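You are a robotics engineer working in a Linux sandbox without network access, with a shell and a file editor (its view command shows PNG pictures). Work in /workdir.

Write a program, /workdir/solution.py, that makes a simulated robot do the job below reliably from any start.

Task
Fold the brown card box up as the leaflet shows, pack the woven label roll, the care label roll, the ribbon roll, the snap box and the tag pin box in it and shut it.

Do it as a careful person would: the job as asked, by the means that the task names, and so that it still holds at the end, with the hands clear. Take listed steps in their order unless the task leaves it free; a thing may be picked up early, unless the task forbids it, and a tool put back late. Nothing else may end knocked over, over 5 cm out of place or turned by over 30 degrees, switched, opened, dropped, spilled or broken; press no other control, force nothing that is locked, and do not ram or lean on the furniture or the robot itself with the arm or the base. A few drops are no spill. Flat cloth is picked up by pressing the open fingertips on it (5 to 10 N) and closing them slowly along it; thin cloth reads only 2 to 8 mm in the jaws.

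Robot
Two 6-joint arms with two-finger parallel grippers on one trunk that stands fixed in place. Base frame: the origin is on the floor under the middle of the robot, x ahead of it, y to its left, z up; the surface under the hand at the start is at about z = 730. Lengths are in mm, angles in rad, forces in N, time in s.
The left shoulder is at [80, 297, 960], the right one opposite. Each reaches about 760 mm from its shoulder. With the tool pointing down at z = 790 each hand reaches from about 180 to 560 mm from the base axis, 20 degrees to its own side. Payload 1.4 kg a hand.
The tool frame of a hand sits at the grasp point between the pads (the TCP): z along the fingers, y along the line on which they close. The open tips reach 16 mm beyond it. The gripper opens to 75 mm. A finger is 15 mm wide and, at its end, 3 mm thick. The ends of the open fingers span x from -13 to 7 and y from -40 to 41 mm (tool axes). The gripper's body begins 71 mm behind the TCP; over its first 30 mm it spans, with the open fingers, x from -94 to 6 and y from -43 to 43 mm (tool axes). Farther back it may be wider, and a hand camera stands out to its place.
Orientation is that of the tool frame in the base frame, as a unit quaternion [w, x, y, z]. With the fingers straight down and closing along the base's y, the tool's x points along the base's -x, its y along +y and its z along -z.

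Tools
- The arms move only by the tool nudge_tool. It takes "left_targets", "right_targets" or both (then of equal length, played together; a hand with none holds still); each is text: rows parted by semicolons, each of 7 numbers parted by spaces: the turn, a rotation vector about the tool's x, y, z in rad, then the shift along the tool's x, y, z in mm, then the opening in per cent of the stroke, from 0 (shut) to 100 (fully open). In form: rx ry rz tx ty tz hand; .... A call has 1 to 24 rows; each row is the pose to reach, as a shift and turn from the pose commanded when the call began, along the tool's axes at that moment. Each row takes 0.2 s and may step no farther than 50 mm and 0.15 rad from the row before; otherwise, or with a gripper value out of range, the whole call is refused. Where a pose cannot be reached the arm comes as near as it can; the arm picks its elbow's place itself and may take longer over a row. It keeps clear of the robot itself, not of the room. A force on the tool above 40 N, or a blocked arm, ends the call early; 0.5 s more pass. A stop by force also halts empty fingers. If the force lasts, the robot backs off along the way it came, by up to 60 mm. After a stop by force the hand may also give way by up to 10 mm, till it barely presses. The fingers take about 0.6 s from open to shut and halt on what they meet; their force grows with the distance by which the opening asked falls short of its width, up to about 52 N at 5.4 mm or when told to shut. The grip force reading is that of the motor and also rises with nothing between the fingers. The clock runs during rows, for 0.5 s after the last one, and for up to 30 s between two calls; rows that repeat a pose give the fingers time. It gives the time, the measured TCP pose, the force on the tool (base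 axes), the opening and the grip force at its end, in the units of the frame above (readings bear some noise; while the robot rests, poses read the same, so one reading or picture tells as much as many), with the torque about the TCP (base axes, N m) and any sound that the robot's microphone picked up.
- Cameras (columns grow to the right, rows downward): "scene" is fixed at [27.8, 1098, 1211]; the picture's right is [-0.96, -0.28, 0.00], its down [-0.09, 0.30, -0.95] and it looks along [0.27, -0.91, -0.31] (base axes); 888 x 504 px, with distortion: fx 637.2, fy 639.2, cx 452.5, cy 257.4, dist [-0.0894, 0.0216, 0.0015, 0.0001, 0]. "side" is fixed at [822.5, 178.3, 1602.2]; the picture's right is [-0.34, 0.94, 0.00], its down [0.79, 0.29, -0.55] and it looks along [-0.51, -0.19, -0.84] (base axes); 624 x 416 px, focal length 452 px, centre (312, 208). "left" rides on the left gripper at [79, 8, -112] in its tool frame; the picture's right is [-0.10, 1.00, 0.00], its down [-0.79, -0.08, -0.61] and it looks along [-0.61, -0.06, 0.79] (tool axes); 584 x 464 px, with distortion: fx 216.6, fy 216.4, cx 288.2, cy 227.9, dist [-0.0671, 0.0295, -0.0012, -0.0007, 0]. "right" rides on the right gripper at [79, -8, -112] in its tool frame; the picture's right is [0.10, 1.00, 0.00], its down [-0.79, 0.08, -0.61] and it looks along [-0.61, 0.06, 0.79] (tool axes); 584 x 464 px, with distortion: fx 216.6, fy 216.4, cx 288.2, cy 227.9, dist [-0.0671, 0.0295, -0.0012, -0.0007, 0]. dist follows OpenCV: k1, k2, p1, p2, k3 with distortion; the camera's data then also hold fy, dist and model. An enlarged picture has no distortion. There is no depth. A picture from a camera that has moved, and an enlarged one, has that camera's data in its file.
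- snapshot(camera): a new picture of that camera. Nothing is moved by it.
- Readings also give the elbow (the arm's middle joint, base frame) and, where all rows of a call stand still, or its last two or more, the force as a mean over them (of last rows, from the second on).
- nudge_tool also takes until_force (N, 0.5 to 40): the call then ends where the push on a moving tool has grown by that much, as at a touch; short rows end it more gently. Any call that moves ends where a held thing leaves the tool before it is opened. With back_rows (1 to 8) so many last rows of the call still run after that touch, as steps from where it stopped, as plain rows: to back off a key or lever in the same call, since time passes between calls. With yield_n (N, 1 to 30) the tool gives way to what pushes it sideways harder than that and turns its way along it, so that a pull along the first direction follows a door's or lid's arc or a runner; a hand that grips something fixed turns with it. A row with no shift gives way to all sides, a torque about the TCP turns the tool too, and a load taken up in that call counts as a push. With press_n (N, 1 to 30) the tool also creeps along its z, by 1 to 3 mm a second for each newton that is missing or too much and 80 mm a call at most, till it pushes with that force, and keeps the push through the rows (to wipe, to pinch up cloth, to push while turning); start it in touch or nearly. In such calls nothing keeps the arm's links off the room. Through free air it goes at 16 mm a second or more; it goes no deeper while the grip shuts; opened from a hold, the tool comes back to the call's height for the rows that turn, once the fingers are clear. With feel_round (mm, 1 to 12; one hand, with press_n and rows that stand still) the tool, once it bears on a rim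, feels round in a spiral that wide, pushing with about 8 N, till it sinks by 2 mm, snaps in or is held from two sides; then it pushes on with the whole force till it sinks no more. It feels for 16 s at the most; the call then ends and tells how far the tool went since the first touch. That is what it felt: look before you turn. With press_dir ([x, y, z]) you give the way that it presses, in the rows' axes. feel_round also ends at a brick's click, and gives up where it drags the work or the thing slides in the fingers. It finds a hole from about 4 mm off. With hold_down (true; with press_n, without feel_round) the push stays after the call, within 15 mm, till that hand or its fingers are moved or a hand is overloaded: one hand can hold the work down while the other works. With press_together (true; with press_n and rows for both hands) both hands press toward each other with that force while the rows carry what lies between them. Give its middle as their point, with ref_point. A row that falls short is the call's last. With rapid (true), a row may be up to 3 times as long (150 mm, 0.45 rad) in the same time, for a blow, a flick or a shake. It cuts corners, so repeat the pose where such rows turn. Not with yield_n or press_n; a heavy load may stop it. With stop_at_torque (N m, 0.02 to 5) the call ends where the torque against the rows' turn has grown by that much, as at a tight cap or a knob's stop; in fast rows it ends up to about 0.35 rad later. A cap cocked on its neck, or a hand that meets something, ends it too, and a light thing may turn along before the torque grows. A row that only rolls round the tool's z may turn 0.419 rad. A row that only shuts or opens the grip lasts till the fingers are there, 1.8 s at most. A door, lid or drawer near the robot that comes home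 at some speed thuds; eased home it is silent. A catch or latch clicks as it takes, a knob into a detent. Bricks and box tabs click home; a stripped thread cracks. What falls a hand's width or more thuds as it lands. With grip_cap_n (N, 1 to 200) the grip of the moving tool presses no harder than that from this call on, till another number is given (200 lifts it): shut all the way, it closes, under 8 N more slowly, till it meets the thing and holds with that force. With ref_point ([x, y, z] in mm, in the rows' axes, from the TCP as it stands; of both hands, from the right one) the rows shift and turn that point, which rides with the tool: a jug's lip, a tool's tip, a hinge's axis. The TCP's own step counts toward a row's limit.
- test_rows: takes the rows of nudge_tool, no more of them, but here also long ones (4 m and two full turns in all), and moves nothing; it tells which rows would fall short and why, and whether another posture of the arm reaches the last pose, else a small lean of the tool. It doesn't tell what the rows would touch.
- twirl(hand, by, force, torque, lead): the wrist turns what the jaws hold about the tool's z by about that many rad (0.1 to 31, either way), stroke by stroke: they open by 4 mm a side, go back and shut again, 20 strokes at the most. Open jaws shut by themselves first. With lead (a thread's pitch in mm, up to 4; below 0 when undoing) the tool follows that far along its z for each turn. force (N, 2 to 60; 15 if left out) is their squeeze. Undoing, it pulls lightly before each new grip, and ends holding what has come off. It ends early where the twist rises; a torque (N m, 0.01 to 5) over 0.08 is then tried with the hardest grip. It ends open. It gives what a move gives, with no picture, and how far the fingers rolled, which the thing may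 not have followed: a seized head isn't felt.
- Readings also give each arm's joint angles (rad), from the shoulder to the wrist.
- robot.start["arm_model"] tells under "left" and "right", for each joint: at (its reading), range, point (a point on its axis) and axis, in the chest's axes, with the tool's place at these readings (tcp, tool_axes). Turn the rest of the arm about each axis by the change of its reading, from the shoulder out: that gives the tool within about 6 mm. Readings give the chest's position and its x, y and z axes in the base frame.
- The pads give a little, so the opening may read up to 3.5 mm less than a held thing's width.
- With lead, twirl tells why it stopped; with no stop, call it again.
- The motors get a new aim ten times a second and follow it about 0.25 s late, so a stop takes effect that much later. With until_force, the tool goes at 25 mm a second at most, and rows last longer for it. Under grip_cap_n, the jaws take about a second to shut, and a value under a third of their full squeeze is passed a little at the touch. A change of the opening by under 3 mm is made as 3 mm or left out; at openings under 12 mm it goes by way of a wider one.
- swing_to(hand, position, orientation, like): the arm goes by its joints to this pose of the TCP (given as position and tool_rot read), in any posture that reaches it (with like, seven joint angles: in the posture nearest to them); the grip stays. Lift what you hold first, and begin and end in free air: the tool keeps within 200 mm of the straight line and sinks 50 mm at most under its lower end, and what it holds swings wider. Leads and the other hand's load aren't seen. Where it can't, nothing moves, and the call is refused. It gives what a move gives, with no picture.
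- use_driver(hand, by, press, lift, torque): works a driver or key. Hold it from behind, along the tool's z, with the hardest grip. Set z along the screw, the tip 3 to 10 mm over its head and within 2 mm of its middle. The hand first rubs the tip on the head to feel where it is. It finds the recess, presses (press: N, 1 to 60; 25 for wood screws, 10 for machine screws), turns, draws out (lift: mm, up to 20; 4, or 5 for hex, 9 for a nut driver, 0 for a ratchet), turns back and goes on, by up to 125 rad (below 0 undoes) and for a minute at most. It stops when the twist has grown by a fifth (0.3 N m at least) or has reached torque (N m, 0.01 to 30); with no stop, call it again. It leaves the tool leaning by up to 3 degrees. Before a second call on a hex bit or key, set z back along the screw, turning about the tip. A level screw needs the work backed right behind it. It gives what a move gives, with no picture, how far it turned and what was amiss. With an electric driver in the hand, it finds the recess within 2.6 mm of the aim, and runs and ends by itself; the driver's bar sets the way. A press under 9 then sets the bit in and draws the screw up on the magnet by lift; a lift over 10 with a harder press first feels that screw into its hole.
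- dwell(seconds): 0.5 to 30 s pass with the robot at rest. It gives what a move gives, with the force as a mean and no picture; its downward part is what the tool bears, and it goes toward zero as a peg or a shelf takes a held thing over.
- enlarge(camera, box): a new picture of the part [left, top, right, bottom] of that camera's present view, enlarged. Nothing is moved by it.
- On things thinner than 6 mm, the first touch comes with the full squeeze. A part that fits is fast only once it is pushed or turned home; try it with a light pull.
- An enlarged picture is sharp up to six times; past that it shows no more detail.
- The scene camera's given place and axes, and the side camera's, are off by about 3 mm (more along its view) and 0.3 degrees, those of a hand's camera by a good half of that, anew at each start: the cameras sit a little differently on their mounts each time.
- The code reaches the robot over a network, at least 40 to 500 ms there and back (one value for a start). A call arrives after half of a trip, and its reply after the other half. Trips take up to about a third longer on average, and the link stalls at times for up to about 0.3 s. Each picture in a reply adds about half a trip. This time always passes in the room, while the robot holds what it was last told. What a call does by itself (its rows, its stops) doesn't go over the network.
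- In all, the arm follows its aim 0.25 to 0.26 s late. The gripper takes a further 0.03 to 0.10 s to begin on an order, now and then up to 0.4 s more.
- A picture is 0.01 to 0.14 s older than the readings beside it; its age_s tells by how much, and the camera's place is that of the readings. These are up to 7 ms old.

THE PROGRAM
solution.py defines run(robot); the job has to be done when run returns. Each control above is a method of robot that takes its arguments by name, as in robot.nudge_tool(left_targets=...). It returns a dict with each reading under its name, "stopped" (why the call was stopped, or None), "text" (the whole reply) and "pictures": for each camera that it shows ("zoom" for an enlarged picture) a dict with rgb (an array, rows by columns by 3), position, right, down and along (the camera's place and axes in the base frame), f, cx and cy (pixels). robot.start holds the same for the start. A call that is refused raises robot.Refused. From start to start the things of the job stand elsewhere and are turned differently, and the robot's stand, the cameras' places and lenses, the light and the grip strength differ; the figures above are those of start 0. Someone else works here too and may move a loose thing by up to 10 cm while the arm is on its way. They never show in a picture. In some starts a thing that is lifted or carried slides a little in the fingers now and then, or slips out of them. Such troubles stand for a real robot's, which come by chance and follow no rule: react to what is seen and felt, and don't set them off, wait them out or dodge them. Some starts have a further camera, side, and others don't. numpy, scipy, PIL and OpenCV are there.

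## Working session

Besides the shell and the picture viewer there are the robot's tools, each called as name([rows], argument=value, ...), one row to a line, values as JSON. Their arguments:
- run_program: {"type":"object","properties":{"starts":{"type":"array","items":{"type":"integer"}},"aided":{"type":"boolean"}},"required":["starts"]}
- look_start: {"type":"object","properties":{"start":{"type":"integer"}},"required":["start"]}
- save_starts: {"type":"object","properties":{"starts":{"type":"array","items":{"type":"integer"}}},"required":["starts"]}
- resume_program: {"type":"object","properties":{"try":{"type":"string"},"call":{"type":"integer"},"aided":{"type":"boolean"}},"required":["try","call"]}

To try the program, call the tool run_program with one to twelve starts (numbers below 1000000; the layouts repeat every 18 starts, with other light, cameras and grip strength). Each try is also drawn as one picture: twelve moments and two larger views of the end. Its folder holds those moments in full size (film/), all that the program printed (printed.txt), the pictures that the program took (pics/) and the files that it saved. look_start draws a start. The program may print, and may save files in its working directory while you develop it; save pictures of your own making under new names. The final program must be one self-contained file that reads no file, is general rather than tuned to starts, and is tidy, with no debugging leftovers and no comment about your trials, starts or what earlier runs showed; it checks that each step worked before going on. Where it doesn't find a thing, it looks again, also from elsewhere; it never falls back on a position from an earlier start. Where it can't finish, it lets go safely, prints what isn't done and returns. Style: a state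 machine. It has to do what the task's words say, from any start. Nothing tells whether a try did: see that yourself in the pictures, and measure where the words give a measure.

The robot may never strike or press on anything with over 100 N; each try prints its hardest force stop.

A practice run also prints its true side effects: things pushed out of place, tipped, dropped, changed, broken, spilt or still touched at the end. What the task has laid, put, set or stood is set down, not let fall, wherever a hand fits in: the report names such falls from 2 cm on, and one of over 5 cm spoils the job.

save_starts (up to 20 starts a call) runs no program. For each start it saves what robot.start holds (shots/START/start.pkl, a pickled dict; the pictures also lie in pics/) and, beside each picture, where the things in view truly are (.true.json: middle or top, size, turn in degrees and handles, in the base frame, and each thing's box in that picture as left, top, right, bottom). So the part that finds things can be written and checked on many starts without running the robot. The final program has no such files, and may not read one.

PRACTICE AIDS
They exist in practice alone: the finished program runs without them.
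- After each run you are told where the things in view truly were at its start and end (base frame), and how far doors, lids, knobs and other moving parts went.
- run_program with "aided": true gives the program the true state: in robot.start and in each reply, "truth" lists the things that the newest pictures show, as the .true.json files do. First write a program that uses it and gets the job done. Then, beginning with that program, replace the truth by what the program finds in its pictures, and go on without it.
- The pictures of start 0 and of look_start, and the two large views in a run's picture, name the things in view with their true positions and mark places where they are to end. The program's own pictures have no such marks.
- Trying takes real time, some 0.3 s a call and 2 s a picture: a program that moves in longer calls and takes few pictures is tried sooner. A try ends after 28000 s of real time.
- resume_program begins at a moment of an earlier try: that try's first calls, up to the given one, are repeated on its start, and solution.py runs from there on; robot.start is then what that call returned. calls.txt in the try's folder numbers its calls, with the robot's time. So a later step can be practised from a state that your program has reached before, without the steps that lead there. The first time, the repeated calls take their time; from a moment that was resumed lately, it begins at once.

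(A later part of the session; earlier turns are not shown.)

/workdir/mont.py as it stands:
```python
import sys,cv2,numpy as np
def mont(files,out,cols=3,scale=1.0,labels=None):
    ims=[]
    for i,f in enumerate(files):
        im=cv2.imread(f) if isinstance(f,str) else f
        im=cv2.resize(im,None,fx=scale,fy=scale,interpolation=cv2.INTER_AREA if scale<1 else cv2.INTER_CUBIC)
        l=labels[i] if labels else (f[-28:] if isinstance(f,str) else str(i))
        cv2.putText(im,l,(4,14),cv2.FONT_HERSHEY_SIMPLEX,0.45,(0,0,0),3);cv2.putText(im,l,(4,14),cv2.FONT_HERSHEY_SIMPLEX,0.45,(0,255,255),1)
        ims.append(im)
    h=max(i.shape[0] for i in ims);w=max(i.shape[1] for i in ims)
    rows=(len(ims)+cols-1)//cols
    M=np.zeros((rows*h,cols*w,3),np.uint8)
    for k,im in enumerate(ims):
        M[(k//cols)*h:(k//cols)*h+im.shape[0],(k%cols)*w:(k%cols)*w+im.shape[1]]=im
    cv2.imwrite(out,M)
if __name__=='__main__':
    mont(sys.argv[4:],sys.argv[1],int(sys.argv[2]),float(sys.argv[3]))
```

```bash
cd /workdir; cut -c1-160 runs/138_start59/printed.txt | grep -v "^ *$" | head -24; P=runs/138_start59/pics; L=$(ls $P | grep right.png | tail -22 | head -12 | sed "s#^#$P/#"); python3 mont.py /tmp/m1.png 3 0.8 $(echo $L | cut -d' ' -f4,5,7,9,11,12)
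```

```text
[433]
> roll_front L s25 (-15,0,1,0) R s12 ([375 -43 746 z 0.0 0.6],11.6) gap39
   434 front=58 top=56 inner=2 rs=75 ls=85 lfe=90 | l -15,-129,90 want -15,-129,90 w52 g0 F0,0,0 m-3,1,-2
   436 front=58 top=56 inner=2 rs=75 ls=85 lfe=90 | l -15,-129,90 want -15,-129,90 w52 g0 F0,0,0 m-4,2,-0
LOOK@438 0.915 (0.915) [-8.  -4.2 -0.5]
   439 front=57 top=56 inner=2 rs=75 ls=85 lfe=90 | l -15,-130,45 want -15,-129,45 w52 g0 F0,0,0 m-1,0,2
   441 front=91 top=66 inner=4 ls=86 rfe=111 lfe=103 | l -16,-41,50 want -15,-46,45 w52 g1 F-0,4,0 m4,-8,4
   443 front=91 top=66 inner=4 ls=85 rfe=111 lfe=103 | l -17,-42,50 want -15,-46,45 w52 g1 F-0,4,-1 m5,-5,4
   445 front=91 top=73 inner=5 ls=85 rfe=112 lfe=102 | l -19,-51,45 want -15,-52,45 w38 g2 F-0,3,-7 m-2,-0,6
   447 front=91 top=86 inner=7 rs=90 rfe=111 lfe=102 | l -18,-56,38 want -15,-58,39 w27 g4 F-0,3,-11 m-0,-1,11
   449 front=91 top=91 inner=6 rs=92 rfe=109 lfe=100 | l -18,-60,36 want -15,-58,39 w26 g2 F-0,3,-15 m-0,-3,13
   451 front=91 top=91 inner=6 rs=92 rfe=109 lfe=100 | l -18,-60,36 want -15,-58,39 w26 g3 F-0,3,-15 m-0,-3,16
   453 front=91 top=91 inner=6 rs=92 rfe=109 lfe=100 | r 5,41,0 want 0,38,1 w0 g0 F0,0,-12 m0,2,16
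   455 front=91 top=91 inner=7 ls=91 rfe=108 lfe=100 | l -18,-55,43 want -15,-56,20 w26 g0 F0,0,-3 m2,-4,13
   457 front=90 top=91 inner=8 ls=91 rfe=107 lfe=100 | l -20,-55,41 want -15,-59,17 w21 g1 F0,0,-8 m-2,1,22
   459 front=90 top=91 inner=8 ls=91 rfe=107 lfe=100 | l -20,-56,41 want -15,-61,15 w19 g22 F0,0,-9 m-1,2,23
   461 front=90 top=94 inner=4 ls=91 rfe=104 lfe=97 | l -21,-59,43 want -15,-64,14 w12 g6 F0,0,-9 m0,1,18
   463 front=90 top=93 inner=2 rs=90 rfe=102 lfe=97 | l -21,-61,44 want -15,-65,14 w4 g3 F0,0,-9 m-1,2,19
   465 front=91 top=96 inner=2 ls=91 rfe=102 lfe=98 | l -19,-58,43 want -15,-65,26 w4 g0 F0,0,-15 m2,-2,23
   467 front=91 top=96 inner=2 ls=91 rfe=102 lfe=98 | l -19,-57,43 want -15,-65,26 w4 g0 F0,0,-15 m2,-1,21
   469 front=91 top=96 inner=2 ls=91 rfe=102 lfe=98 | l -19,-57,43 want -15,-65,27 w4 g0 F0,0,-15 m2,-1,22
   471 front=90 top=96 inner=2 ls=91 rfe=101 lfe=95 | l -19,-58,45 want -15,-65,27 w4 g0 F0,0,-4 m2,-2,12
   473 front=68 top=60 inner=2 rs=75 ls=85 lfe=90 | l -19,-68,80 want -15,-64,80 w26 g0 F0,0,0 m1,-1,-2
   475 front=68 top=60 inner=2 ls=85 rfe=89 lfe=90 | r -2,37,72 want 0,38,66 w0 g0 F0,0,0 m0,1,-1
```

View /tmp/m1.png

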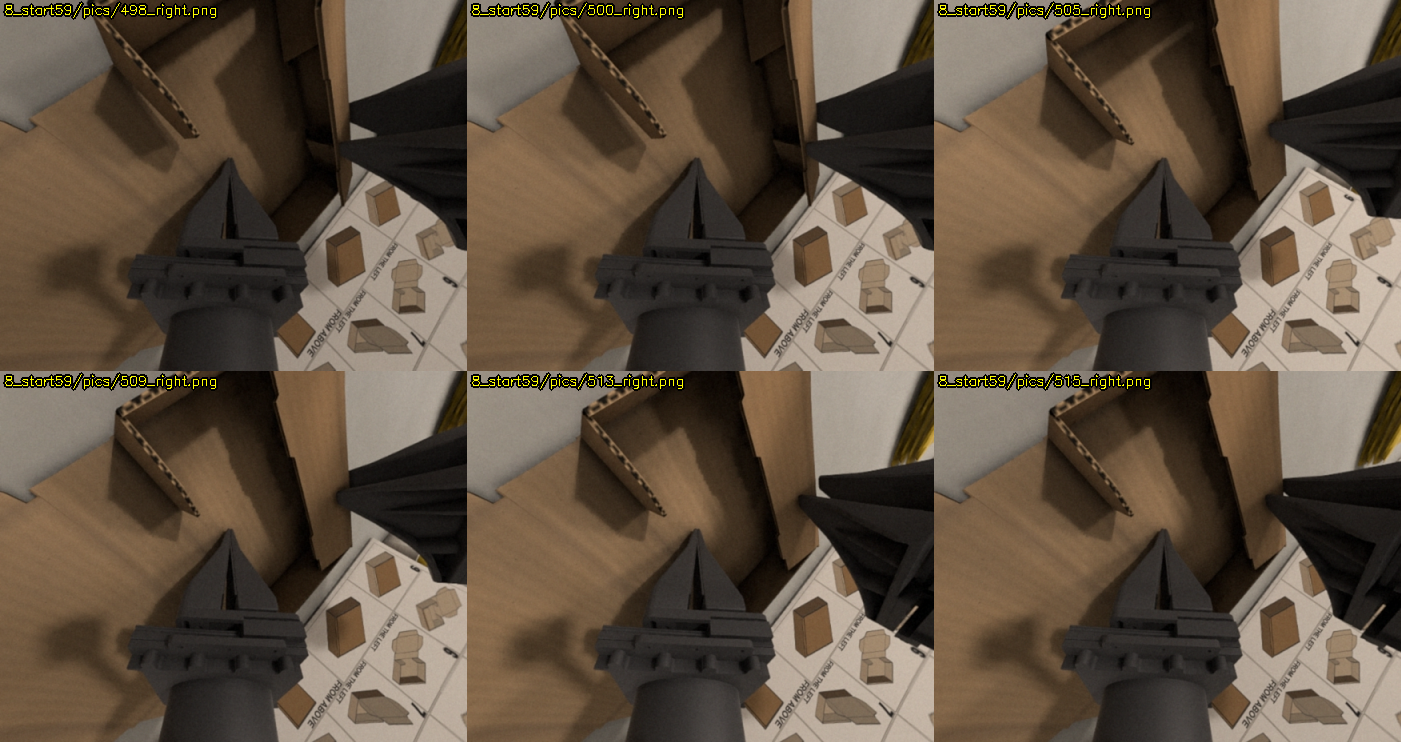

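```bash
cd /workdir; wc -l src/*; cat src/6_folding.py
```

```text
   218 src/1_base.py
   250 src/2_pictures.py
    73 src/3_finding.py
   119 src/4_rig.py
   279 src/5_cell.py
   438 src/6_folding.py
   193 src/7_packing.py
   213 src/8_job.py
  1783 total
"§ Folding"
"# A grip says where along a crease a hand works, how it leans along the crease (a tangent), which of its two possible rolls it has, and how far it tilts to get under a panel's edge."
Grip=namedtuple('Grip','station lean roll tilt',defaults=[0])
"# For a panel that is prised off the table: its depth, the moment that folds it (N mm), and the places along its crease to work at."
Leaf=namedtuple('Leaf','depth moment stations')
LEAVES={'right side':Leaf(45.2,250,(-25,0,25)),'left side':Leaf(45.2,250,(-25,0,25)),'right wing':Leaf(36.5,195,(0,13,26)),'left wing':Leaf(36.5,195,(0,-13,-26)),'flap':Leaf(36.7,230,(-55,-25,0,25,55))}
LEANS=(-0.3,-0.15,0,0.15,0.3)
def grips(stations,leans=LEANS,tilts=(0,)): return[Grip(*values) for values in product(stations,leans,(1,-1),tilts)]
def grip_cost(grip): return 80*grip.lean**2+abs(grip.station)/15
def finger(crease,grip,x,z,force=None,width=0,tilt=0,outer=False):
    """The step that puts one fingertip's inner edge at (x, z) in a crease's frame, pushing with force (x, z).

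    The finger is the one nearer to the parent panel's middle, or else the outer one.
    """
    along=unit([tilt,grip.lean,-1]);closing=unit(np.array([1,0,0])-along*along[0])
    edge=np.array([x,grip.station,z+6*abs(grip.lean)]);centre=edge+closing*width/2*(-1 if outer else 1)
    pose=crease@axes_frame(grip.roll*closing,along,centre-16*along)
    force=None if force is None else crease[:3,:3]@[force[0],0,force[1]]
    return Step(pose,width,force,apply(crease,[x,grip.station,z]))
def astride(crease,grip,angle,depth,width,offset=0):
    """The step with the jaws astride a panel that stands at an angle, the TCP at depth from its crease."""
    c,s=cos_sin(angle);normal=np.array([-s,0,c])
    centre=depth*np.array([c,0,s])+[0,grip.station,0]+offset*normal
    return Step(crease@axes_frame(grip.roll*normal,-unit([c,grip.lean,s]),centre),width)
LAG=np.array([7,7,0.05])
def slide_box(cell,goal):
    """Slide and turn the box towards a pose, with one fingertip pressed on each of its ends."""
    belief=cell.belief;flat=belief.angle('front')<4
    fronts=product((-55,0,55),(-140,) if flat else(-20,15));backs=product((-45,0,45),(165,200))
    ends=[(list(fronts),9 if flat else 6),(list(backs),9 if flat else 12)]
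    def way(choice,start,end,n):
        spot,hand,out,side,force=choice;poses=np.linspace(start,end,n)
        return[pressing(leaning(hand,apply(box_frame(pose),[*spot,HALF_CARD]),out,MIRROR[hand]*side),force) for pose in poses]
    def key_steps(choice):
        steps=way(choice,start,end,2);return steps+[steps[0].up(60)]
    start=belief.part('box');change=np.r_[goal[:2]-start[:2],wrap(goal[2]-start[2])];obstacles=belief.standing()
    change+=np.clip(change/3,-LAG,LAG)
    for part in(1,0.6,0.3):
        end=start+part*change;options=[[],[]]
        for found,(spots,force) in zip(options,ends):
            spots=[spot for spot in spots if min(apply(box_frame(pose),[*spot,0])[0] for pose in(start,end))>cell.near_edge+10]
            for hand in HANDS:
                choices=[c for c in product(spots,[hand],(0,0.25,0.5),(0,0.25),[force]) if cell.rate(hand,key_steps(c)[::2],obstacles)[0]>3]
                found+=cell.options(choices,key_steps,lambda c:abs(c[0][0])/10+(10*c[2]+5*c[3])-abs(c[0][1])/10,(),[hand])
            found.sort(key=lambda option:-option.value)
        if all(found and found[0].slack>5 for found in options): break
    choices={option.hand:option.choice for option in cell.team(*options)[:2]}
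    cell.travel({hand:key_steps(choice)[-1] for hand,choice in choices.items()});cell.look(*HANDS)
    start=belief.part('box');n=int(max(np.hypot(*(end-start)[:2])/14,abs(end-start)[2]/0.06))+3
    ways={hand:way(choice,start,end,n) for hand,choice in choices.items()};drag={}
    cell.move_both({hand:[steps[0].up(10),steps[0].slack(),steps[0]] for hand,steps in ways.items()},hold=1)
    for hand,steps in ways.items():
        run=tip_of(steps[-1].pose)-tip_of(steps[0].pose);drag[hand]=0.42*choices[hand][-1]*run/max(np.linalg.norm(run),25)
    cell.move_both({hand:[step.adding(drag[hand]) for step in steps[1:]] for hand,steps in ways.items()},150,hold=1)
    for _ in range(3):
        lags={hand:(tip_of(ways[hand][-1].pose)-tip_of(cell.pose(hand)))[:2] for hand in HANDS}
        if max(map(np.linalg.norm,lags.values()))<9: break
        for hand in HANDS:
            give=compliance(hand,cell.joints(hand),tip_of(cell.pose(hand)))[:2,:2]
            drag[hand][:2]+=0.8*np.linalg.solve(give,lags[hand])
            drag[hand]*=min(1,0.7*choices[hand][-1]/np.linalg.norm(drag[hand]))
        cell.move_both({hand:[ways[hand][-1].adding(drag[hand])] for hand in HANDS},hold=1)
    release={}
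    for hand in HANDS:
        pose=raised(cell.pose(hand),ways[hand][-1].pose[2,3]-cell.pose(hand)[2,3]);press=pressing(pose,choices[hand][-1])
        cell.wanted[hand]=cell.wanted[hand]._replace(q=belief.motor_angles(hand,pose))
        release[hand]=[press,press,press.slack(),press.up(10),press.up(65)]
    cell.move_both(release);belief.expect('box',end-np.clip((end-start)/4,-LAG,LAG),LAG)
def tow_box(cell,goal):
    """Take the locked front wall by its faces, and draw the box to a pose."""
    belief=cell.belief;wall=inverse(belief.box())@belief.crease('front');start=belief.part('box')
    def at(grip,pose,width): return astride(box_frame(pose)@wall,grip,90,41,width,3)
    def key_steps(grip): return[step for pose in(start,goal) for step in(at(grip,pose,34),at(grip,pose,34).up(50))]
    goal=np.r_[goal[:2],start[2]+wrap(goal[2]-start[2])];choices=grips((-30,0,30),(-0.5,-0.25,0,0.25,0.5))
    plan=cell.best(cell.options(choices,key_steps,lambda grip:30*grip.lean**2+abs(grip.station)/10,np.zeros((0,3))))
    hand,grip=plan.hand,plan.choice
    cell.approach(hand,at(grip,start,34),height=50);start=belief.part('box')
    cell.move(hand,[at(grip,start,34)],hold=1);cell.move(hand,[at(grip,start,0)],hold=5,grip_cap_n=20)
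    if cell.opening(hand)<3: raise Trouble('the front wall was missed')
    cell.move(hand,[at(grip,pose,0) for pose in np.linspace(start,goal,4)[1:]],70,0.3)
    end=at(grip,goal,34);end=end._replace(pose=cell.creep(hand,end._replace(width=0))@end.pose)
    cell.move(hand,[end]*4+[end.up(60)]);belief.expect('box',goal,LAG)
def prise(cell,name):
    """Break a flat panel's crease: one finger stands on its parent, the other lifts the panel's edge."""
    belief=cell.belief;crease=belief.crease(name);depth,_,stations=LEAVES[name]
    inset=min(25,66-depth);pinch=13 if name in SIDES else 15 if name in WINGS else 18;pivot=11
    def stand(grip,tilt,width,jaws,press=0,share=0,z=HALF_CARD):
        step=finger(crease,grip,-inset,z,(-min(4,pinch/4) if press and not jaws else 0,-press),width,np.tan(np.radians(tilt)))
        point=apply(crease,[share*width-inset,grip.station+6*np.sign(grip.lean),0])
        return step._replace(width=jaws,point=point)
    def key_steps(grip): return[stand(grip,-2,OPEN,OPEN,PRESS,0.2),stand(grip,12,62,62,PRESS),stand(grip,-2,OPEN,OPEN,z=55)]
    choices=grips(stations+(-48,48)*(name in SIDES),(-0.25,-0.15,-0.07,0,0.07,0.15,0.25))
    plan=cell.best(cell.options(choices,key_steps,lambda grip:abs(grip.station)/15+90*abs(grip.lean),cell.obstacles()))
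    hand,grip=plan.hand,plan.choice;level=-2.6-cell.variety*cell.random.uniform(0,0.15)
    cell.approach(hand,stand(grip,level,OPEN,OPEN),height=55);crease=belief.crease(name)
    crease=cell.creep(hand,stand(grip,level,OPEN,OPEN,z=10))@crease
    cell.move(hand,[stand(grip,level,OPEN,OPEN),stand(grip,level,OPEN,OPEN,6,0.4)],40,hold=1)
    crease=belief.crease(name);cell.move(hand,[stand(grip,level,OPEN,OPEN,PRESS,0.4)],40,hold=1)
    held=False
    for again in(True,False):
        cell.move(hand,[stand(grip,level,inset+depth,0,PRESS,0.45)],40,hold=4,grip_cap_n=9)
        cell.move(hand,[stand(grip,level,inset+depth,0,PRESS,0.2)],40,hold=1,grip_cap_n=pinch)
        caught=cell.opening(hand);inset=float(np.clip(caught-depth,15,38))
        rock=[stand(grip,tilt,caught-tilt/4,0,PRESS) for tilt in np.linspace(level,pivot,5)[1:]]
        cell.move(hand,rock,60,0.4,hold=2);holds=cell.opening(hand)>max(depth+3,caught-10);held|=holds
        opened=rock[-1]._replace(width=OPEN,force=0.9*rock[-1].force)
        if not(again and holds and inset<OPEN-depth-7): break
        cell.move(hand,[opened,stand(grip,pivot,OPEN,OPEN,PRESS),stand(grip,level,OPEN,OPEN,PRESS,0.4)],40,0.2,hold=1)
    away=[opened,opened._replace(force=opened.force/2),stand(grip,pivot,OPEN,OPEN,5),stand(grip,pivot,OPEN,OPEN,z=10),stand(grip,0,OPEN,OPEN,z=60)]
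    cell.move(hand,away,90,0.4);belief.expect(name,7*held,5)
    return held
def bend(cell,name,final):
    """Push a prised panel over to an angle, or flat on its parent, while the other hand holds the box."""
    belief=cell.belief;crease=belief.crease(name);depth,moment,stations=LEAVES[name]
    bite=7.5 if name in SIDES else 10;reach=depth-bite;first=max(0,belief.angle(name));width=OPEN if first<40 else 50;flatten=final>150
    def at(grip,x,z,force=None):
        return finger(crease,grip,x,z,force,width,-np.interp(x/depth,[0.4,0.9],[0.12,grip.tilt]),outer=True)
    def heave(grip,angle):
        """While the panel is low, it is friction on its edge that takes it up."""
        c,s=cos_sin(angle);push=np.interp(angle,[15,35],[1.6,1.2]);lift=(min(1,(angle-first+2)/14)-push*s)/c
        return at(grip,depth*c,low+depth*(s-cos_sin(first)[1]),moment/depth*np.array([-push,lift]))
    def arc(grip,angle):
        m=moment*(1 if first<25 else np.clip((angle-first+15)/(0.67*first+25),0.1,1));c,s=cos_sin(angle)
        if angle<90:
            push=m*np.interp(angle,[10,50,78,90],[1.45/depth,1/depth,0.8/depth,0.8/reach])
            return at(grip,depth*c+HALF_CARD*s,min(depth*s-min(bite,9),reach),(-push,0.3*m/depth*c))
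        push=m/reach*np.interp(angle,[90,120,150],[0.82,0.7,0.3])
        return at(grip,reach*c+HALF_CARD*s,reach*s-HALF_CARD*c,(-push,m/reach*c))
    def angle_at(point):
        x,_,z=apply(inverse(crease),point)
        return np.degrees(np.arccos(min(1,(x-1.2)/depth)) if x>1.2 else np.arctan2(max(z,1),x)+HALF_CARD/reach)
    def flat(grip,angle=165,force=24,slant=14):
        c,s=cos_sin(slant);return arc(grip,angle).slack().adding(force*(1 if name in SIDES else 0.8)*crease[:3,:3]@[-s,0,-c])
    def key_steps(grip):
        return[heave(grip,first) if first<25 else at(grip,outside,low,(-7,0)),arc(grip,100),at(grip,10,85),flat(grip) if flatten else arc(grip,final+25)]
    c,s=cos_sin(first);outside,low=max(0,depth*c)+9,-HALF_CARD if first<25 else min(depth*s-bite-2,reach-1)
    moving=[NAMES[i] for i in CARRIED[name]];obstacles=cell.obstacles(skip=moving)
    choices=grips(stations,tilts=(0.12,0.2) if first<25 else(0.12,))
    workers=cell.options(choices,key_steps,lambda grip:grip_cost(grip)-25*grip.tilt,obstacles)
    if name=='flap': spots={(x,y):(170-y)/2 for x in(-55,-30,0,30,55) for y in(130,150,170)}
    else:
        sideways={-50:0,50:0,**({-85:12,85:12} if name in SIDES else{})}
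        spots={tuple(apply(inverse(belief.box())@crease,[-x,y,0])[:2]):cost for x in(95,130,165) for y,cost in sideways.items()}
    helpers=cell.holders(spots,obstacles,moment/depth*crease[:3,0],cost_of=spots.get)
    worker,helper,_=cell.team(workers,helpers);hand,grip=worker.hand,worker.choice
    hold_down=cell.approach(hand,at(grip,outside,low),pressing(helper.choice[0]));crease=belief.crease(name)
    cell.descend(hand,[at(grip,outside,low+8*(first<25))],hold_down);run_up=[]
    if first<25:
        crease=raised(crease,cell.touch_down(hand,at(grip,outside,low)))
        shove=[at(grip,outside-9,low,(-part*moment/depth,-2.5)) for part in(0.5,1,1.6,1.6)]
        cell.braced(hand,shove[:2],hold_down,speed=30);run_up=shove[2:]+[heave(grip,angle) for angle in np.arange(first,36,2.5)]
    target=min(final,122 if name in SIDES else 145);angle=swing(cell,hand,hold_down,crease,run_up,lambda angle:arc(grip,angle),angle_at,max(first,35),target)
    away=[at(grip,0,depth+8 if angle>110 else reach),at(grip,30,depth+5),at(grip,30,85)]
    if flatten and angle>target-15:
        presses=[flat(grip,133,8,40)]*(name in SIDES)+[flat(grip,143,12,27),flat(grip,150,23,21),flat(grip,165,24,13)]
        cell.braced(hand,presses,hold_down,speed=12,hold=5);angle=168
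        away=[at(grip,-reach,6),at(grip,-0.6*reach,reach)]+away
    cell.braced(hand,away,hold_down);cell.let_go(OTHER[hand])
    belief.expect(name,max(first,sprung_back(angle)),6)
def sprung_back(angle): return 0.6*(angle-10)
def swing(cell,hand,hold_down,crease,run_up,arc,angle_at,angle,final):
    """Swing a panel along an arc, pushing the harder the more it lags. Returns the angle that it reached."""
    extra=np.zeros(2);goal=angle
    def directions(angle):
        c,s=cos_sin(max(angle,75));return crease[:3,:3]@np.array([[-s,c],[0,0],[c,s]])
    for _ in range(int((final-angle)/20)+7):
        previous,goal=goal,min(final,max(angle+20,goal-5))
        way=np.linspace(max(min(previous,goal),angle),goal,4)[1:]
        cell.braced(hand,run_up+[arc(a).adding(directions(a)@extra) for a in way],hold_down,speed=60);run_up=[]
        step=arc(goal);point=cell.reached(hand,step);angle=angle_at(point)
        if angle>final-7: break
        axes=directions((angle+goal)/2);give=axes.T@compliance(hand,cell.joints(hand),point)@axes
        change=np.linalg.solve(give,axes.T@(step.point-point))*[1,0.5*(angle>35)]
        extra=np.clip(extra+change,[-6,-2.5],[6,2.5])
    return angle
"# Points on the shut fingers, from the middle of their tips."
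SHUT_FINGERS=np.array([(6-t*(12+0.85*d),y*(1.5+0.14*d),-d) for d in range(0,57,8) for t in(0,0.25,0.5,0.75,1) for y in(1,-1)])
def fold_ear(cell,name,final):
    """Sweep an ear of a standing side inwards with shut fingers, lifting it over the floor's edge."""
    belief=cell.belief;crease=belief.crease(name);depth=58 if 'front' in name else 52;reach=depth-11
    sx,sy=(1 if 'right' in name else -1),(-1 if 'front' in name else 1)
    upright=belief.crease(name,{PANELS[name].parent:90});first=belief.angle(name)
    def contact(choice,angle,crease):
        """Rotation and tip of the hand, the ear's normal, how the push would tip the side, and its lever."""
        R=rot_z(choice[1]*np.radians(angle)*sx*sy)@choice[0];c,s=cos_sin(angle)
        outward,normal=crease[:3,:3]@[c,0,s],crease[:3,:3]@[-s,0,c];up=np.sign(crease[2,1])*crease[:3,1]
        points=SHUT_FINGERS@R.T;lever,lead,height=reach+points@outward,points@normal,11+points@up
        touching=(lever<depth+2)&(height<46-np.maximum(0,lever-depth+20)/2)
        front=lead[touching].max();touching&=lead>front-0.7
        tip=crease[:3,3]+reach*outward-12*up-normal*(front+HALF_CARD);tip[2]=max(tip[2],TABLE+11)
        return R,tip,normal,c*(height/np.maximum(lever,5))[touching].max(),lever[touching].min()
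< truncated lines 202-247 >
...wall: a little way to break its creases, or fully upright."""
    belief=cell.belief;crease=belief.crease('front');span,lift,shove=95.5,4.1,10.5
    def at(grip,x,z,force=None): return finger(crease,grip,x,z,force,60,-0.12,outer=True)
    def chord(grip,angle,push):
        c,s=cos_sin(angle);return at(grip,(span-1)*c,(span-1)*s-HALF_CARD,(-push,(lift*min(1,angle/17)-push*s)/c))
    def arc(grip,angle):
        c,s=cos_sin(angle);return at(grip,(span-1)*c+2*s,0.9*(span-1)*s-4,(-lift*(1.7-0.6*s),0.3*lift*c))
    def key_steps(grip): return[at(grip,span,0,(-7,0)),arc(grip,90) if fully else chord(grip,25,shove),at(grip,span+8,60)]
    hand,grip,hold_down=plan_front(cell,key_steps,(30,45),4)
    hold_down=cell.approach(hand,at(grip,span+9,0),hold_down);crease=belief.crease('front')
    cell.descend(hand,[at(grip,span+9,8)],hold_down);crease=raised(crease,cell.touch_down(hand,at(grip,span+9,-HALF_CARD)))
    cell.braced(hand,[at(grip,span,-HALF_CARD,(-5,-2.5))],hold_down,0.8,30,hold=1)
    if fully:
        cell.move(hand,[arc(grip,angle) for angle in range(6,61,3)],60)
        cell.follow(hand,[[arc(grip,angle) for angle in angles] for angles in((68,76,84),(88,92))],5,14);cell.stay(hand,5)
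        cell.move(hand,[arc(grip,75),at(grip,55,72),at(grip,85,70),at(grip,85,125)],100)
    else:
        way=[chord(grip,angle,shove) for angle in[*np.linspace(2,25,13)]+[25]*5]
        cell.move(hand,[at(grip,span,0,(-shove,-1))]*3+way+[chord(grip,25,8)],60)
        cell.move(hand,[chord(grip,17,6),chord(grip,8,3),at(grip,span+12,8),at(grip,span+14,60)])
    cell.let_go(OTHER[hand])
    for name in FRONT_WALL: belief.expect(name,48 if fully and name=='front' else 1,5 if fully else 2)
    for name in SIDES+EARS[:2]: belief.loosen(name,3*fully)
def front_point(angles,depth,offset=0):
    """A point (x, z) at some depth on the inner wall, and that wall's normal."""
    c,s=cos_sin(np.cumsum(angles));normal=np.array([-s[2],c[2]])
    return np.array([45,6.7,depth])@np.c_[c,s]-offset*normal,normal
LOCKED=dict(zip(FRONT_WALL+SIDES+EARS[:2],(89.4,88,91,90,90,89.6,89.6)))
def roll_front(cell):
    """Raise the front wall, roll the inner wall down behind it with one finger, and pinch the two together.

    Leaning the pinch inwards then drives the inner finger down, and with it the tabs into their slots.
    """
    belief=cell.belief;crease=belief.crease('front');front,top,inner=(belief.angle(name) for name in FRONT_WALL)
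    def at(grip,z,force=None,width=52,tilt=0,x=2.5):
        """The outer finger is at x, the inner one at height z."""
        return finger(crease,grip,x-width/np.hypot(1,tilt),z,force,width,-tilt)
    def pinch(grip,z,width,down=0,lean=0.08): return at(grip,z,(0,-down),max(width,9),-lean)._replace(width=width)
    def on_inner(grip,angles,force):
        (x,z),normal=front_point(angles,33,2);return finger(crease,grip,x,z,force*normal,52,-0.55)
    def way_up(grip):
        if front>80: return[at(grip,26,None,40,x=12)]
        if top+inner>50: return[at(grip,58,(push,0),tilt=0.55,x=x) for x,push in((85,0),(32,0),(2.5,-4))]
        start=np.array([front,0.8*(top+inner),0.2*(top+inner)]);upright=np.r_[91,start[1:]+[10,6]]
        way=[*np.linspace(start,upright,6),*np.linspace(upright,(91,62,12),4)[1:]]
        return[on_inner(grip,start-[14,0,0],0)]+[on_inner(grip,angles,min(4.5,1.5+i/2)) for i,angles in enumerate(way)]
    def near_top(grip,z,down,width=26): return at(grip,z,(-3,-down),width,0.55)
    def key_steps(grip):
        way=way_up(grip);return[way[0],way[-1],near_top(grip,45,23),pinch(grip,16,12,15,0.3),way[0].up(45)]
    hand,grip,hold_down=plan_front(cell,key_steps,(20,38),3)
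    hold_down=cell.approach(hand,way_up(grip)[0],hold_down,45);crease=belief.crease('front')
    cell.descend(hand,way_up(grip)[:1],hold_down,3*crease[:3,0])
    if front<=80:
        "# A press close to the wall top bends the first of its creases. That set later draws the tabs down."
        cell.clicks=0;cell.follow(hand,[way_up(grip)[1:]],5,7,2,60);cell.move(hand,[near_top(grip,54,7,38)],40,grip_cap_n=55)
        for down in(11,15,19,23):
            step=near_top(grip,45,down);cell.move(hand,[step],40,hold=4)
            if cell.reached(hand,step)[2]<step.point[2]-3: break
        cell.stay(hand,10)
    cell.move(OTHER[hand],[pressing(hold_down.pose,12)]);down=3*(front<=80)
    for width in(26,21,16,11,3):
        step=pinch(grip,np.interp(width,[17,38],[14,25]),width,down)
        cell.move(hand,[step],30,hold=2,grip_cap_n=55);down=np.clip(down+0.2*(cell.reached(hand,step)-step.point)[2],0,9)
    z=np.clip(tip_of(cell.pose(hand))[2]-crease[2,3],8,25)
    for lean in(0.2,0.3,0.38):
        cell.move(hand,[pinch(grip,z,3,15,lean)],hold=2)
        if cell.clicks>1: break
    opened=pinch(grip,z,9,0,lean)._replace(width=30);cell.move(hand,[pinch(grip,z,3,4,lean)],hold=1)
    cell.move(hand,[opened]*3+[at(grip,z+5,None,26,x=10),at(grip,80,None,26,x=10)]);cell.let_go(OTHER[hand])
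    for name,angle in LOCKED.items():
        if cell.clicks or name in FRONT_WALL: belief.expect(name,angle,4)
def seat_front(cell):
    """Press on the rolled front wall with the fingertips across it, so that its tabs are fully home."""
    for name,angle in LOCKED.items(): cell.belief.expect(name,angle,0.7)
    def seat(choice):
        crease=cell.belief.crease('front');station,lean,roll=choice
        return pressing(tool(apply(crease,[-4,station,47]),lean*crease[:3,1]-UP,roll*crease[:3,0]),25)
    def key_steps(choice): return[seat(choice),seat(choice).up(45)]
    choices=product((-25,0,25),(-0.2,0,0.2),(1,-1))
    plan=cell.best(cell.options(choices,key_steps,lambda c:abs(c[0])/10+20*abs(c[1]),cell.obstacles(skip=FRONT_WALL)))
    hand=plan.hand;cell.approach(hand,seat(plan.choice),height=45);press=seat(plan.choice)
    press=press._replace(pose=cell.creep(hand,press.up(7))@press.pose)
    cell.move(hand,[press._replace(force=press.force*part) for part in(0,0.25,0.5,0.75,1)],hold=8);cell.let_go(hand)
def lift_back(cell):
    """Lift the lid by a wing, so that the back wall's crease takes a set."""
    belief=cell.belief;highest=54
    def at(choice,angle,width=0):
        name,tilt,roll=choice;lid=min(0.55*angle,4);axes=belief.crease('back')[:3,:3]
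        centre=apply(belief.crease(name,{'back':angle,'lid':lid}),[0,0,24])
        c,s=cos_sin(tilt+0.36*(angle+lid));pose=axes_frame(roll*axes[:,1],axes@[s,0,-c],centre)
        c,s=cos_sin(angle+lid-15)
        return Step(pose,width,4.2*min(1,angle/12)*axes@[-s,0,c],centre)
    def key_steps(choice): return[at(choice,0,30),at(choice,highest,30),at(choice,0,30).up(50)]
    workers=[]
    for name in WINGS:
        later=belief.standing({'back':highest,'lid':8},[name])
        found=cell.options(product([name],(-15,0,10),(1,-1)),key_steps,lambda choice:abs(choice[1])/5,cell.obstacles(skip=[name]))
        workers+=[option for option in found if cell.rate(option.hand,key_steps(option.choice)[1:2],later)[0]>0]
    helpers=cell.holders(product((-55,-30,0,30,55),(-25,5)),cell.obstacles())
    worker,helper,_=cell.team(sorted(workers,key=lambda option:-option.value),helpers);hand,choice=worker.hand,worker.choice
    hold_down=cell.approach(hand,at(choice,0,34),pressing(helper.choice[0]),55)
    cell.descend(hand,[at(choice,0,34)],hold_down);cell.move(hand,[at(choice,0)],hold=3,grip_cap_n=18)
    cell.move(hand,[at(choice,angle) for angle in np.linspace(4,highest,15)],hold=2)
    rest=at(choice,sprung_back(highest),34).slack()
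    cell.move(hand,[at(choice,0.75*highest),rest._replace(width=0),rest,rest,rest,rest.back(45)]);cell.let_go(OTHER[hand])
    belief.expect('back',27,6);belief.expect('lid',0,3);belief.expect(choice[0],90,3)
def press_lid(cell):
    """Press a lid home whose flap and wings are inside."""
    belief=cell.belief;height=apply(belief.crease('flap'),[-20,0,-HALF_CARD])[2]-TABLE-HALF_CARD
    plan=cell.best(cell.holders(product((-20,0,20),(-40,)),cell.obstacles(),z=height));hand=plan.hand
    over=pressing(plan.choice[0]);cell.approach(hand,over,height=50);home=pressing(raised(over.pose,46.6-height),18)
    cell.move(hand,[over.up(3),home.slack(),home],40,hold=4);cell.let_go(hand)
    for name,angle in(('back',88),('lid',92),('flap',87)): belief.expect(name,angle,2)
def lid_point(back,lid,depth,offset=HALF_CARD):
    """A point (x, z) at some depth on the lid's outside in the back crease's frame, and the lid's normal."""
    c,s=cos_sin(back+lid);normal=np.array([-s,c])
    return 45.1*np.array(cos_sin(back))+depth*np.array([c,s])-offset*normal,normal
"# The flap is bent this far so that its edge passes behind the front wall."
TUCKED=117
class Lid:
    """The steps with which one hand pushes the lid over and the other one tucks in its flap."""
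    def __init__(self,cell):
        self.cell=cell;self.back,self.lid,self.flap=(cell.belief.angle(name) for name in('back','lid','flap'))
        self.bowed=self.lid+0.7*(15+0.67*self.lid)*(self.lid<25);self.is_down=self.back+self.lid>145
    def push(self,grip,back,lid,moment,gap=0,more=(0,0)):
        """On the lid's outside; past upright the jaws open, so that the rear finger backs the back wall."""
        crease=self.cell.belief.crease('back')
        if back+lid<75:
            (x,z),normal=lid_point(back,lid,123);force=moment/123*unit(normal*[1,0.5])*(1+0.8*normal[1])
            return finger(crease,grip,x+gap-1,z-27,force,0,-0.35)
        over=np.clip((back+lid-100)/27,0,1);depth=100-30*over;(x,z),normal=lid_point(back,lid,depth)
        force=moment/depth*(normal-[0,0.45*abs(normal[0])*over])*[1-0.4*over,1]+more
        return finger(crease,grip,x+gap+3,z,force,OPEN*over,-0.35-0.23*over)
    def rise(self,grip):
        angles=np.linspace(self.back,90,int((90-self.back)/4)+2);shares=np.minimum(1,(angles-self.back+6)/(0.67*self.back+15))
        return[self.push(grip,back,self.lid+share*(self.bowed-self.lid),300*share) for back,share in zip(angles,shares)]
    def tuck(self,grip,lid,flap,gap=0):
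        c,s=cos_sin(90+lid+flap);normal=np.array([-s,c])
        x,z=lid_point(90,lid,123,0)[0]+24*np.array([c,s])-(HALF_CARD+gap)*normal
        force=7*np.clip((flap-self.flap+8)/(0.67*self.flap+18),0,1)*(gap==0)
        return finger(self.cell.belief.crease('back'),grip,x-3,max(z,49),force*normal,0,0.45)
    def hold_down(self,grip,force=20):
        """On top of the front wall, leaning away from the lid."""
        return finger(self.cell.belief.crease('back'),grip,-129.5,46.5,(0,-force),0,0.55)
    def take_up(self,shutting):
        """Plan both hands, hover, look and come down. Returns the pushing hand and both grips."""
        cell=self.cell;counter=5*cell.belief.crease('back')[:3,0]
        def pushes(grip):
            steps=[self.push(grip,self.back,self.lid,0,12),self.push(grip,90,self.bowed,300)]
            return[self.push(grip,90,88,370,0,(0,-12)),self.push(grip,90,37,370)]*shutting+steps
        def ready(grip): return self.tuck(grip,66,self.flap,30) if self.is_down else self.hold_down(grip)
        def helps(grip):
            steps=[self.tuck(grip,66,self.flap,14),self.tuck(grip,68,TUCKED),self.tuck(grip,77,TUCKED)]
            return[ready(grip).adding(counter)]+steps*shutting
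        leans=(-0.3,0,0.3);swept=cell.obstacles({'back':91,'lid':66 if shutting else 15},FRONT_WALL+('flap',))
        workers=cell.options(grips((-60,-30,0,30,60),leans),pushes,grip_cost,cell.obstacles(skip=COVER),alone=int(shutting))
        worker,helper,_=cell.team(workers,cell.options(grips((-40,-20,0,20,40),leans),helps,grip_cost,swept))
        hand,grip,hold=worker.hand,worker.choice,helper.choice
        cell.travel({hand:self.push(grip,self.back,self.lid,0,25).up(70),OTHER[hand]:ready(hold).up(55)});cell.look(*HANDS)
        cell.descend(hand,[self.push(grip,self.back,self.lid,0,gap).up(8*self.is_down) for gap in(20,4)],ready(hold))
        if not self.is_down: cell.braced(hand,self.rise(grip),self.hold_down(hold),1.8)
        return hand,grip,hold
    def raise_back(self):
        """Stand the back wall up. It leans out again until the lid holds it."""
        cell=self.cell;hand,grip,hold=self.take_up(False);cell.stay(hand,5)
        clear=self.push(grip,44,8,0,22)
        cell.braced(hand,[self.push(grip,70,8,150),self.push(grip,50,6,0),clear,clear.up(70)],self.hold_down(hold),1.8,100)
        cell.let_go(OTHER[hand]);cell.belief.expect('back',46,4);cell.belief.expect('lid',1,3)
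    def shut(self):
        """Push the lid over, bend its flap in behind the front wall, and press it home."""
        cell=self.cell;belief=cell.belief;hand,grip,hold=self.take_up(True);helper=OTHER[hand]
        for first,last,share,press in((self.bowed,30,1.2,20),(max(34,self.bowed),50,1,15)):
            if first<last:
                way=[self.push(grip,90,lid,345) for lid in np.linspace(first,last,6)]
                cell.braced(hand,way,self.hold_down(hold,press),share,60)
        if not self.is_down:
            cell.move(helper,[self.hold_down(hold,2),self.hold_down(hold).up(8),self.tuck(hold,66,self.flap,30)])
        inward=belief.crease('back')[:3,0];ways={hand:-UP,helper:inward};extra=dict.fromkeys(HANDS,0)
        def steer(lids,flaps,tries,moment=320):
            """Both hands go on together, and each makes up for its lag."""
            for attempt in range(tries):
                steps={hand:[self.push(grip,90,lid,moment).adding(-extra[hand]*UP) for lid in lids]}
                if flaps:
                    steps[helper]=[self.tuck(hold,*angles).adding(extra[helper]*inward) for angles in zip(lids,flaps)]
                    steps[hand]=[push.adding(-0.8*(tuck.force@inward)*inward) for push,tuck in zip(*steps.values())]
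                cell.move_both({side:way[-1:] if attempt else way for side,way in steps.items()},50,hold=1)
                lags={side:(way[-1].point-cell.reached(side,way[-1]))@ways[side] for side,way in steps.items()}
                if max(map(abs,lags.values()))<2.5: break
                for side,lag in lags.items(): extra[side]=np.clip(extra[side]+np.clip(0.3*lag,-2.5,2.5),-5,6)
        if not self.is_down:
            steer((54,58,62,66),None,3);belief.expect('back',90.5,1);belief.expect('lid',66,4)
            cell.settle_on([cell.snapshot(helper)],0.2)
            cell.move(helper,[self.tuck(hold,66,self.flap,gap) for gap in(14,3)],60)
            steer([66]*4,[*np.linspace(self.flap,100,4)],2);steer((67,68),(110,TUCKED),3)
        else: steer((69,69,69),(85,100,TUCKED),5,0)
        steer((74,77,79),[TUCKED]*3,2)
        away=[self.tuck(hold,79,95,8),self.tuck(hold,75,90,20),self.tuck(hold,75,90,40).up(40)]
        pushes=[self.push(grip,90,lid,340,0,(0,-down)) for lid,down in((80,1),(84,4),(91,9))]
        cell.move_both({helper:away,hand:pushes},50,hold=5)
        free=Step(frame(p=4*belief.crease('back')[:3,0])@cell.aim(hand))
        cell.move(hand,[free,free.back(20),free.back(90)],50)
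        for name,angle in(('back',88),('lid',92),('flap',87)): belief.expect(name,angle,2)
```

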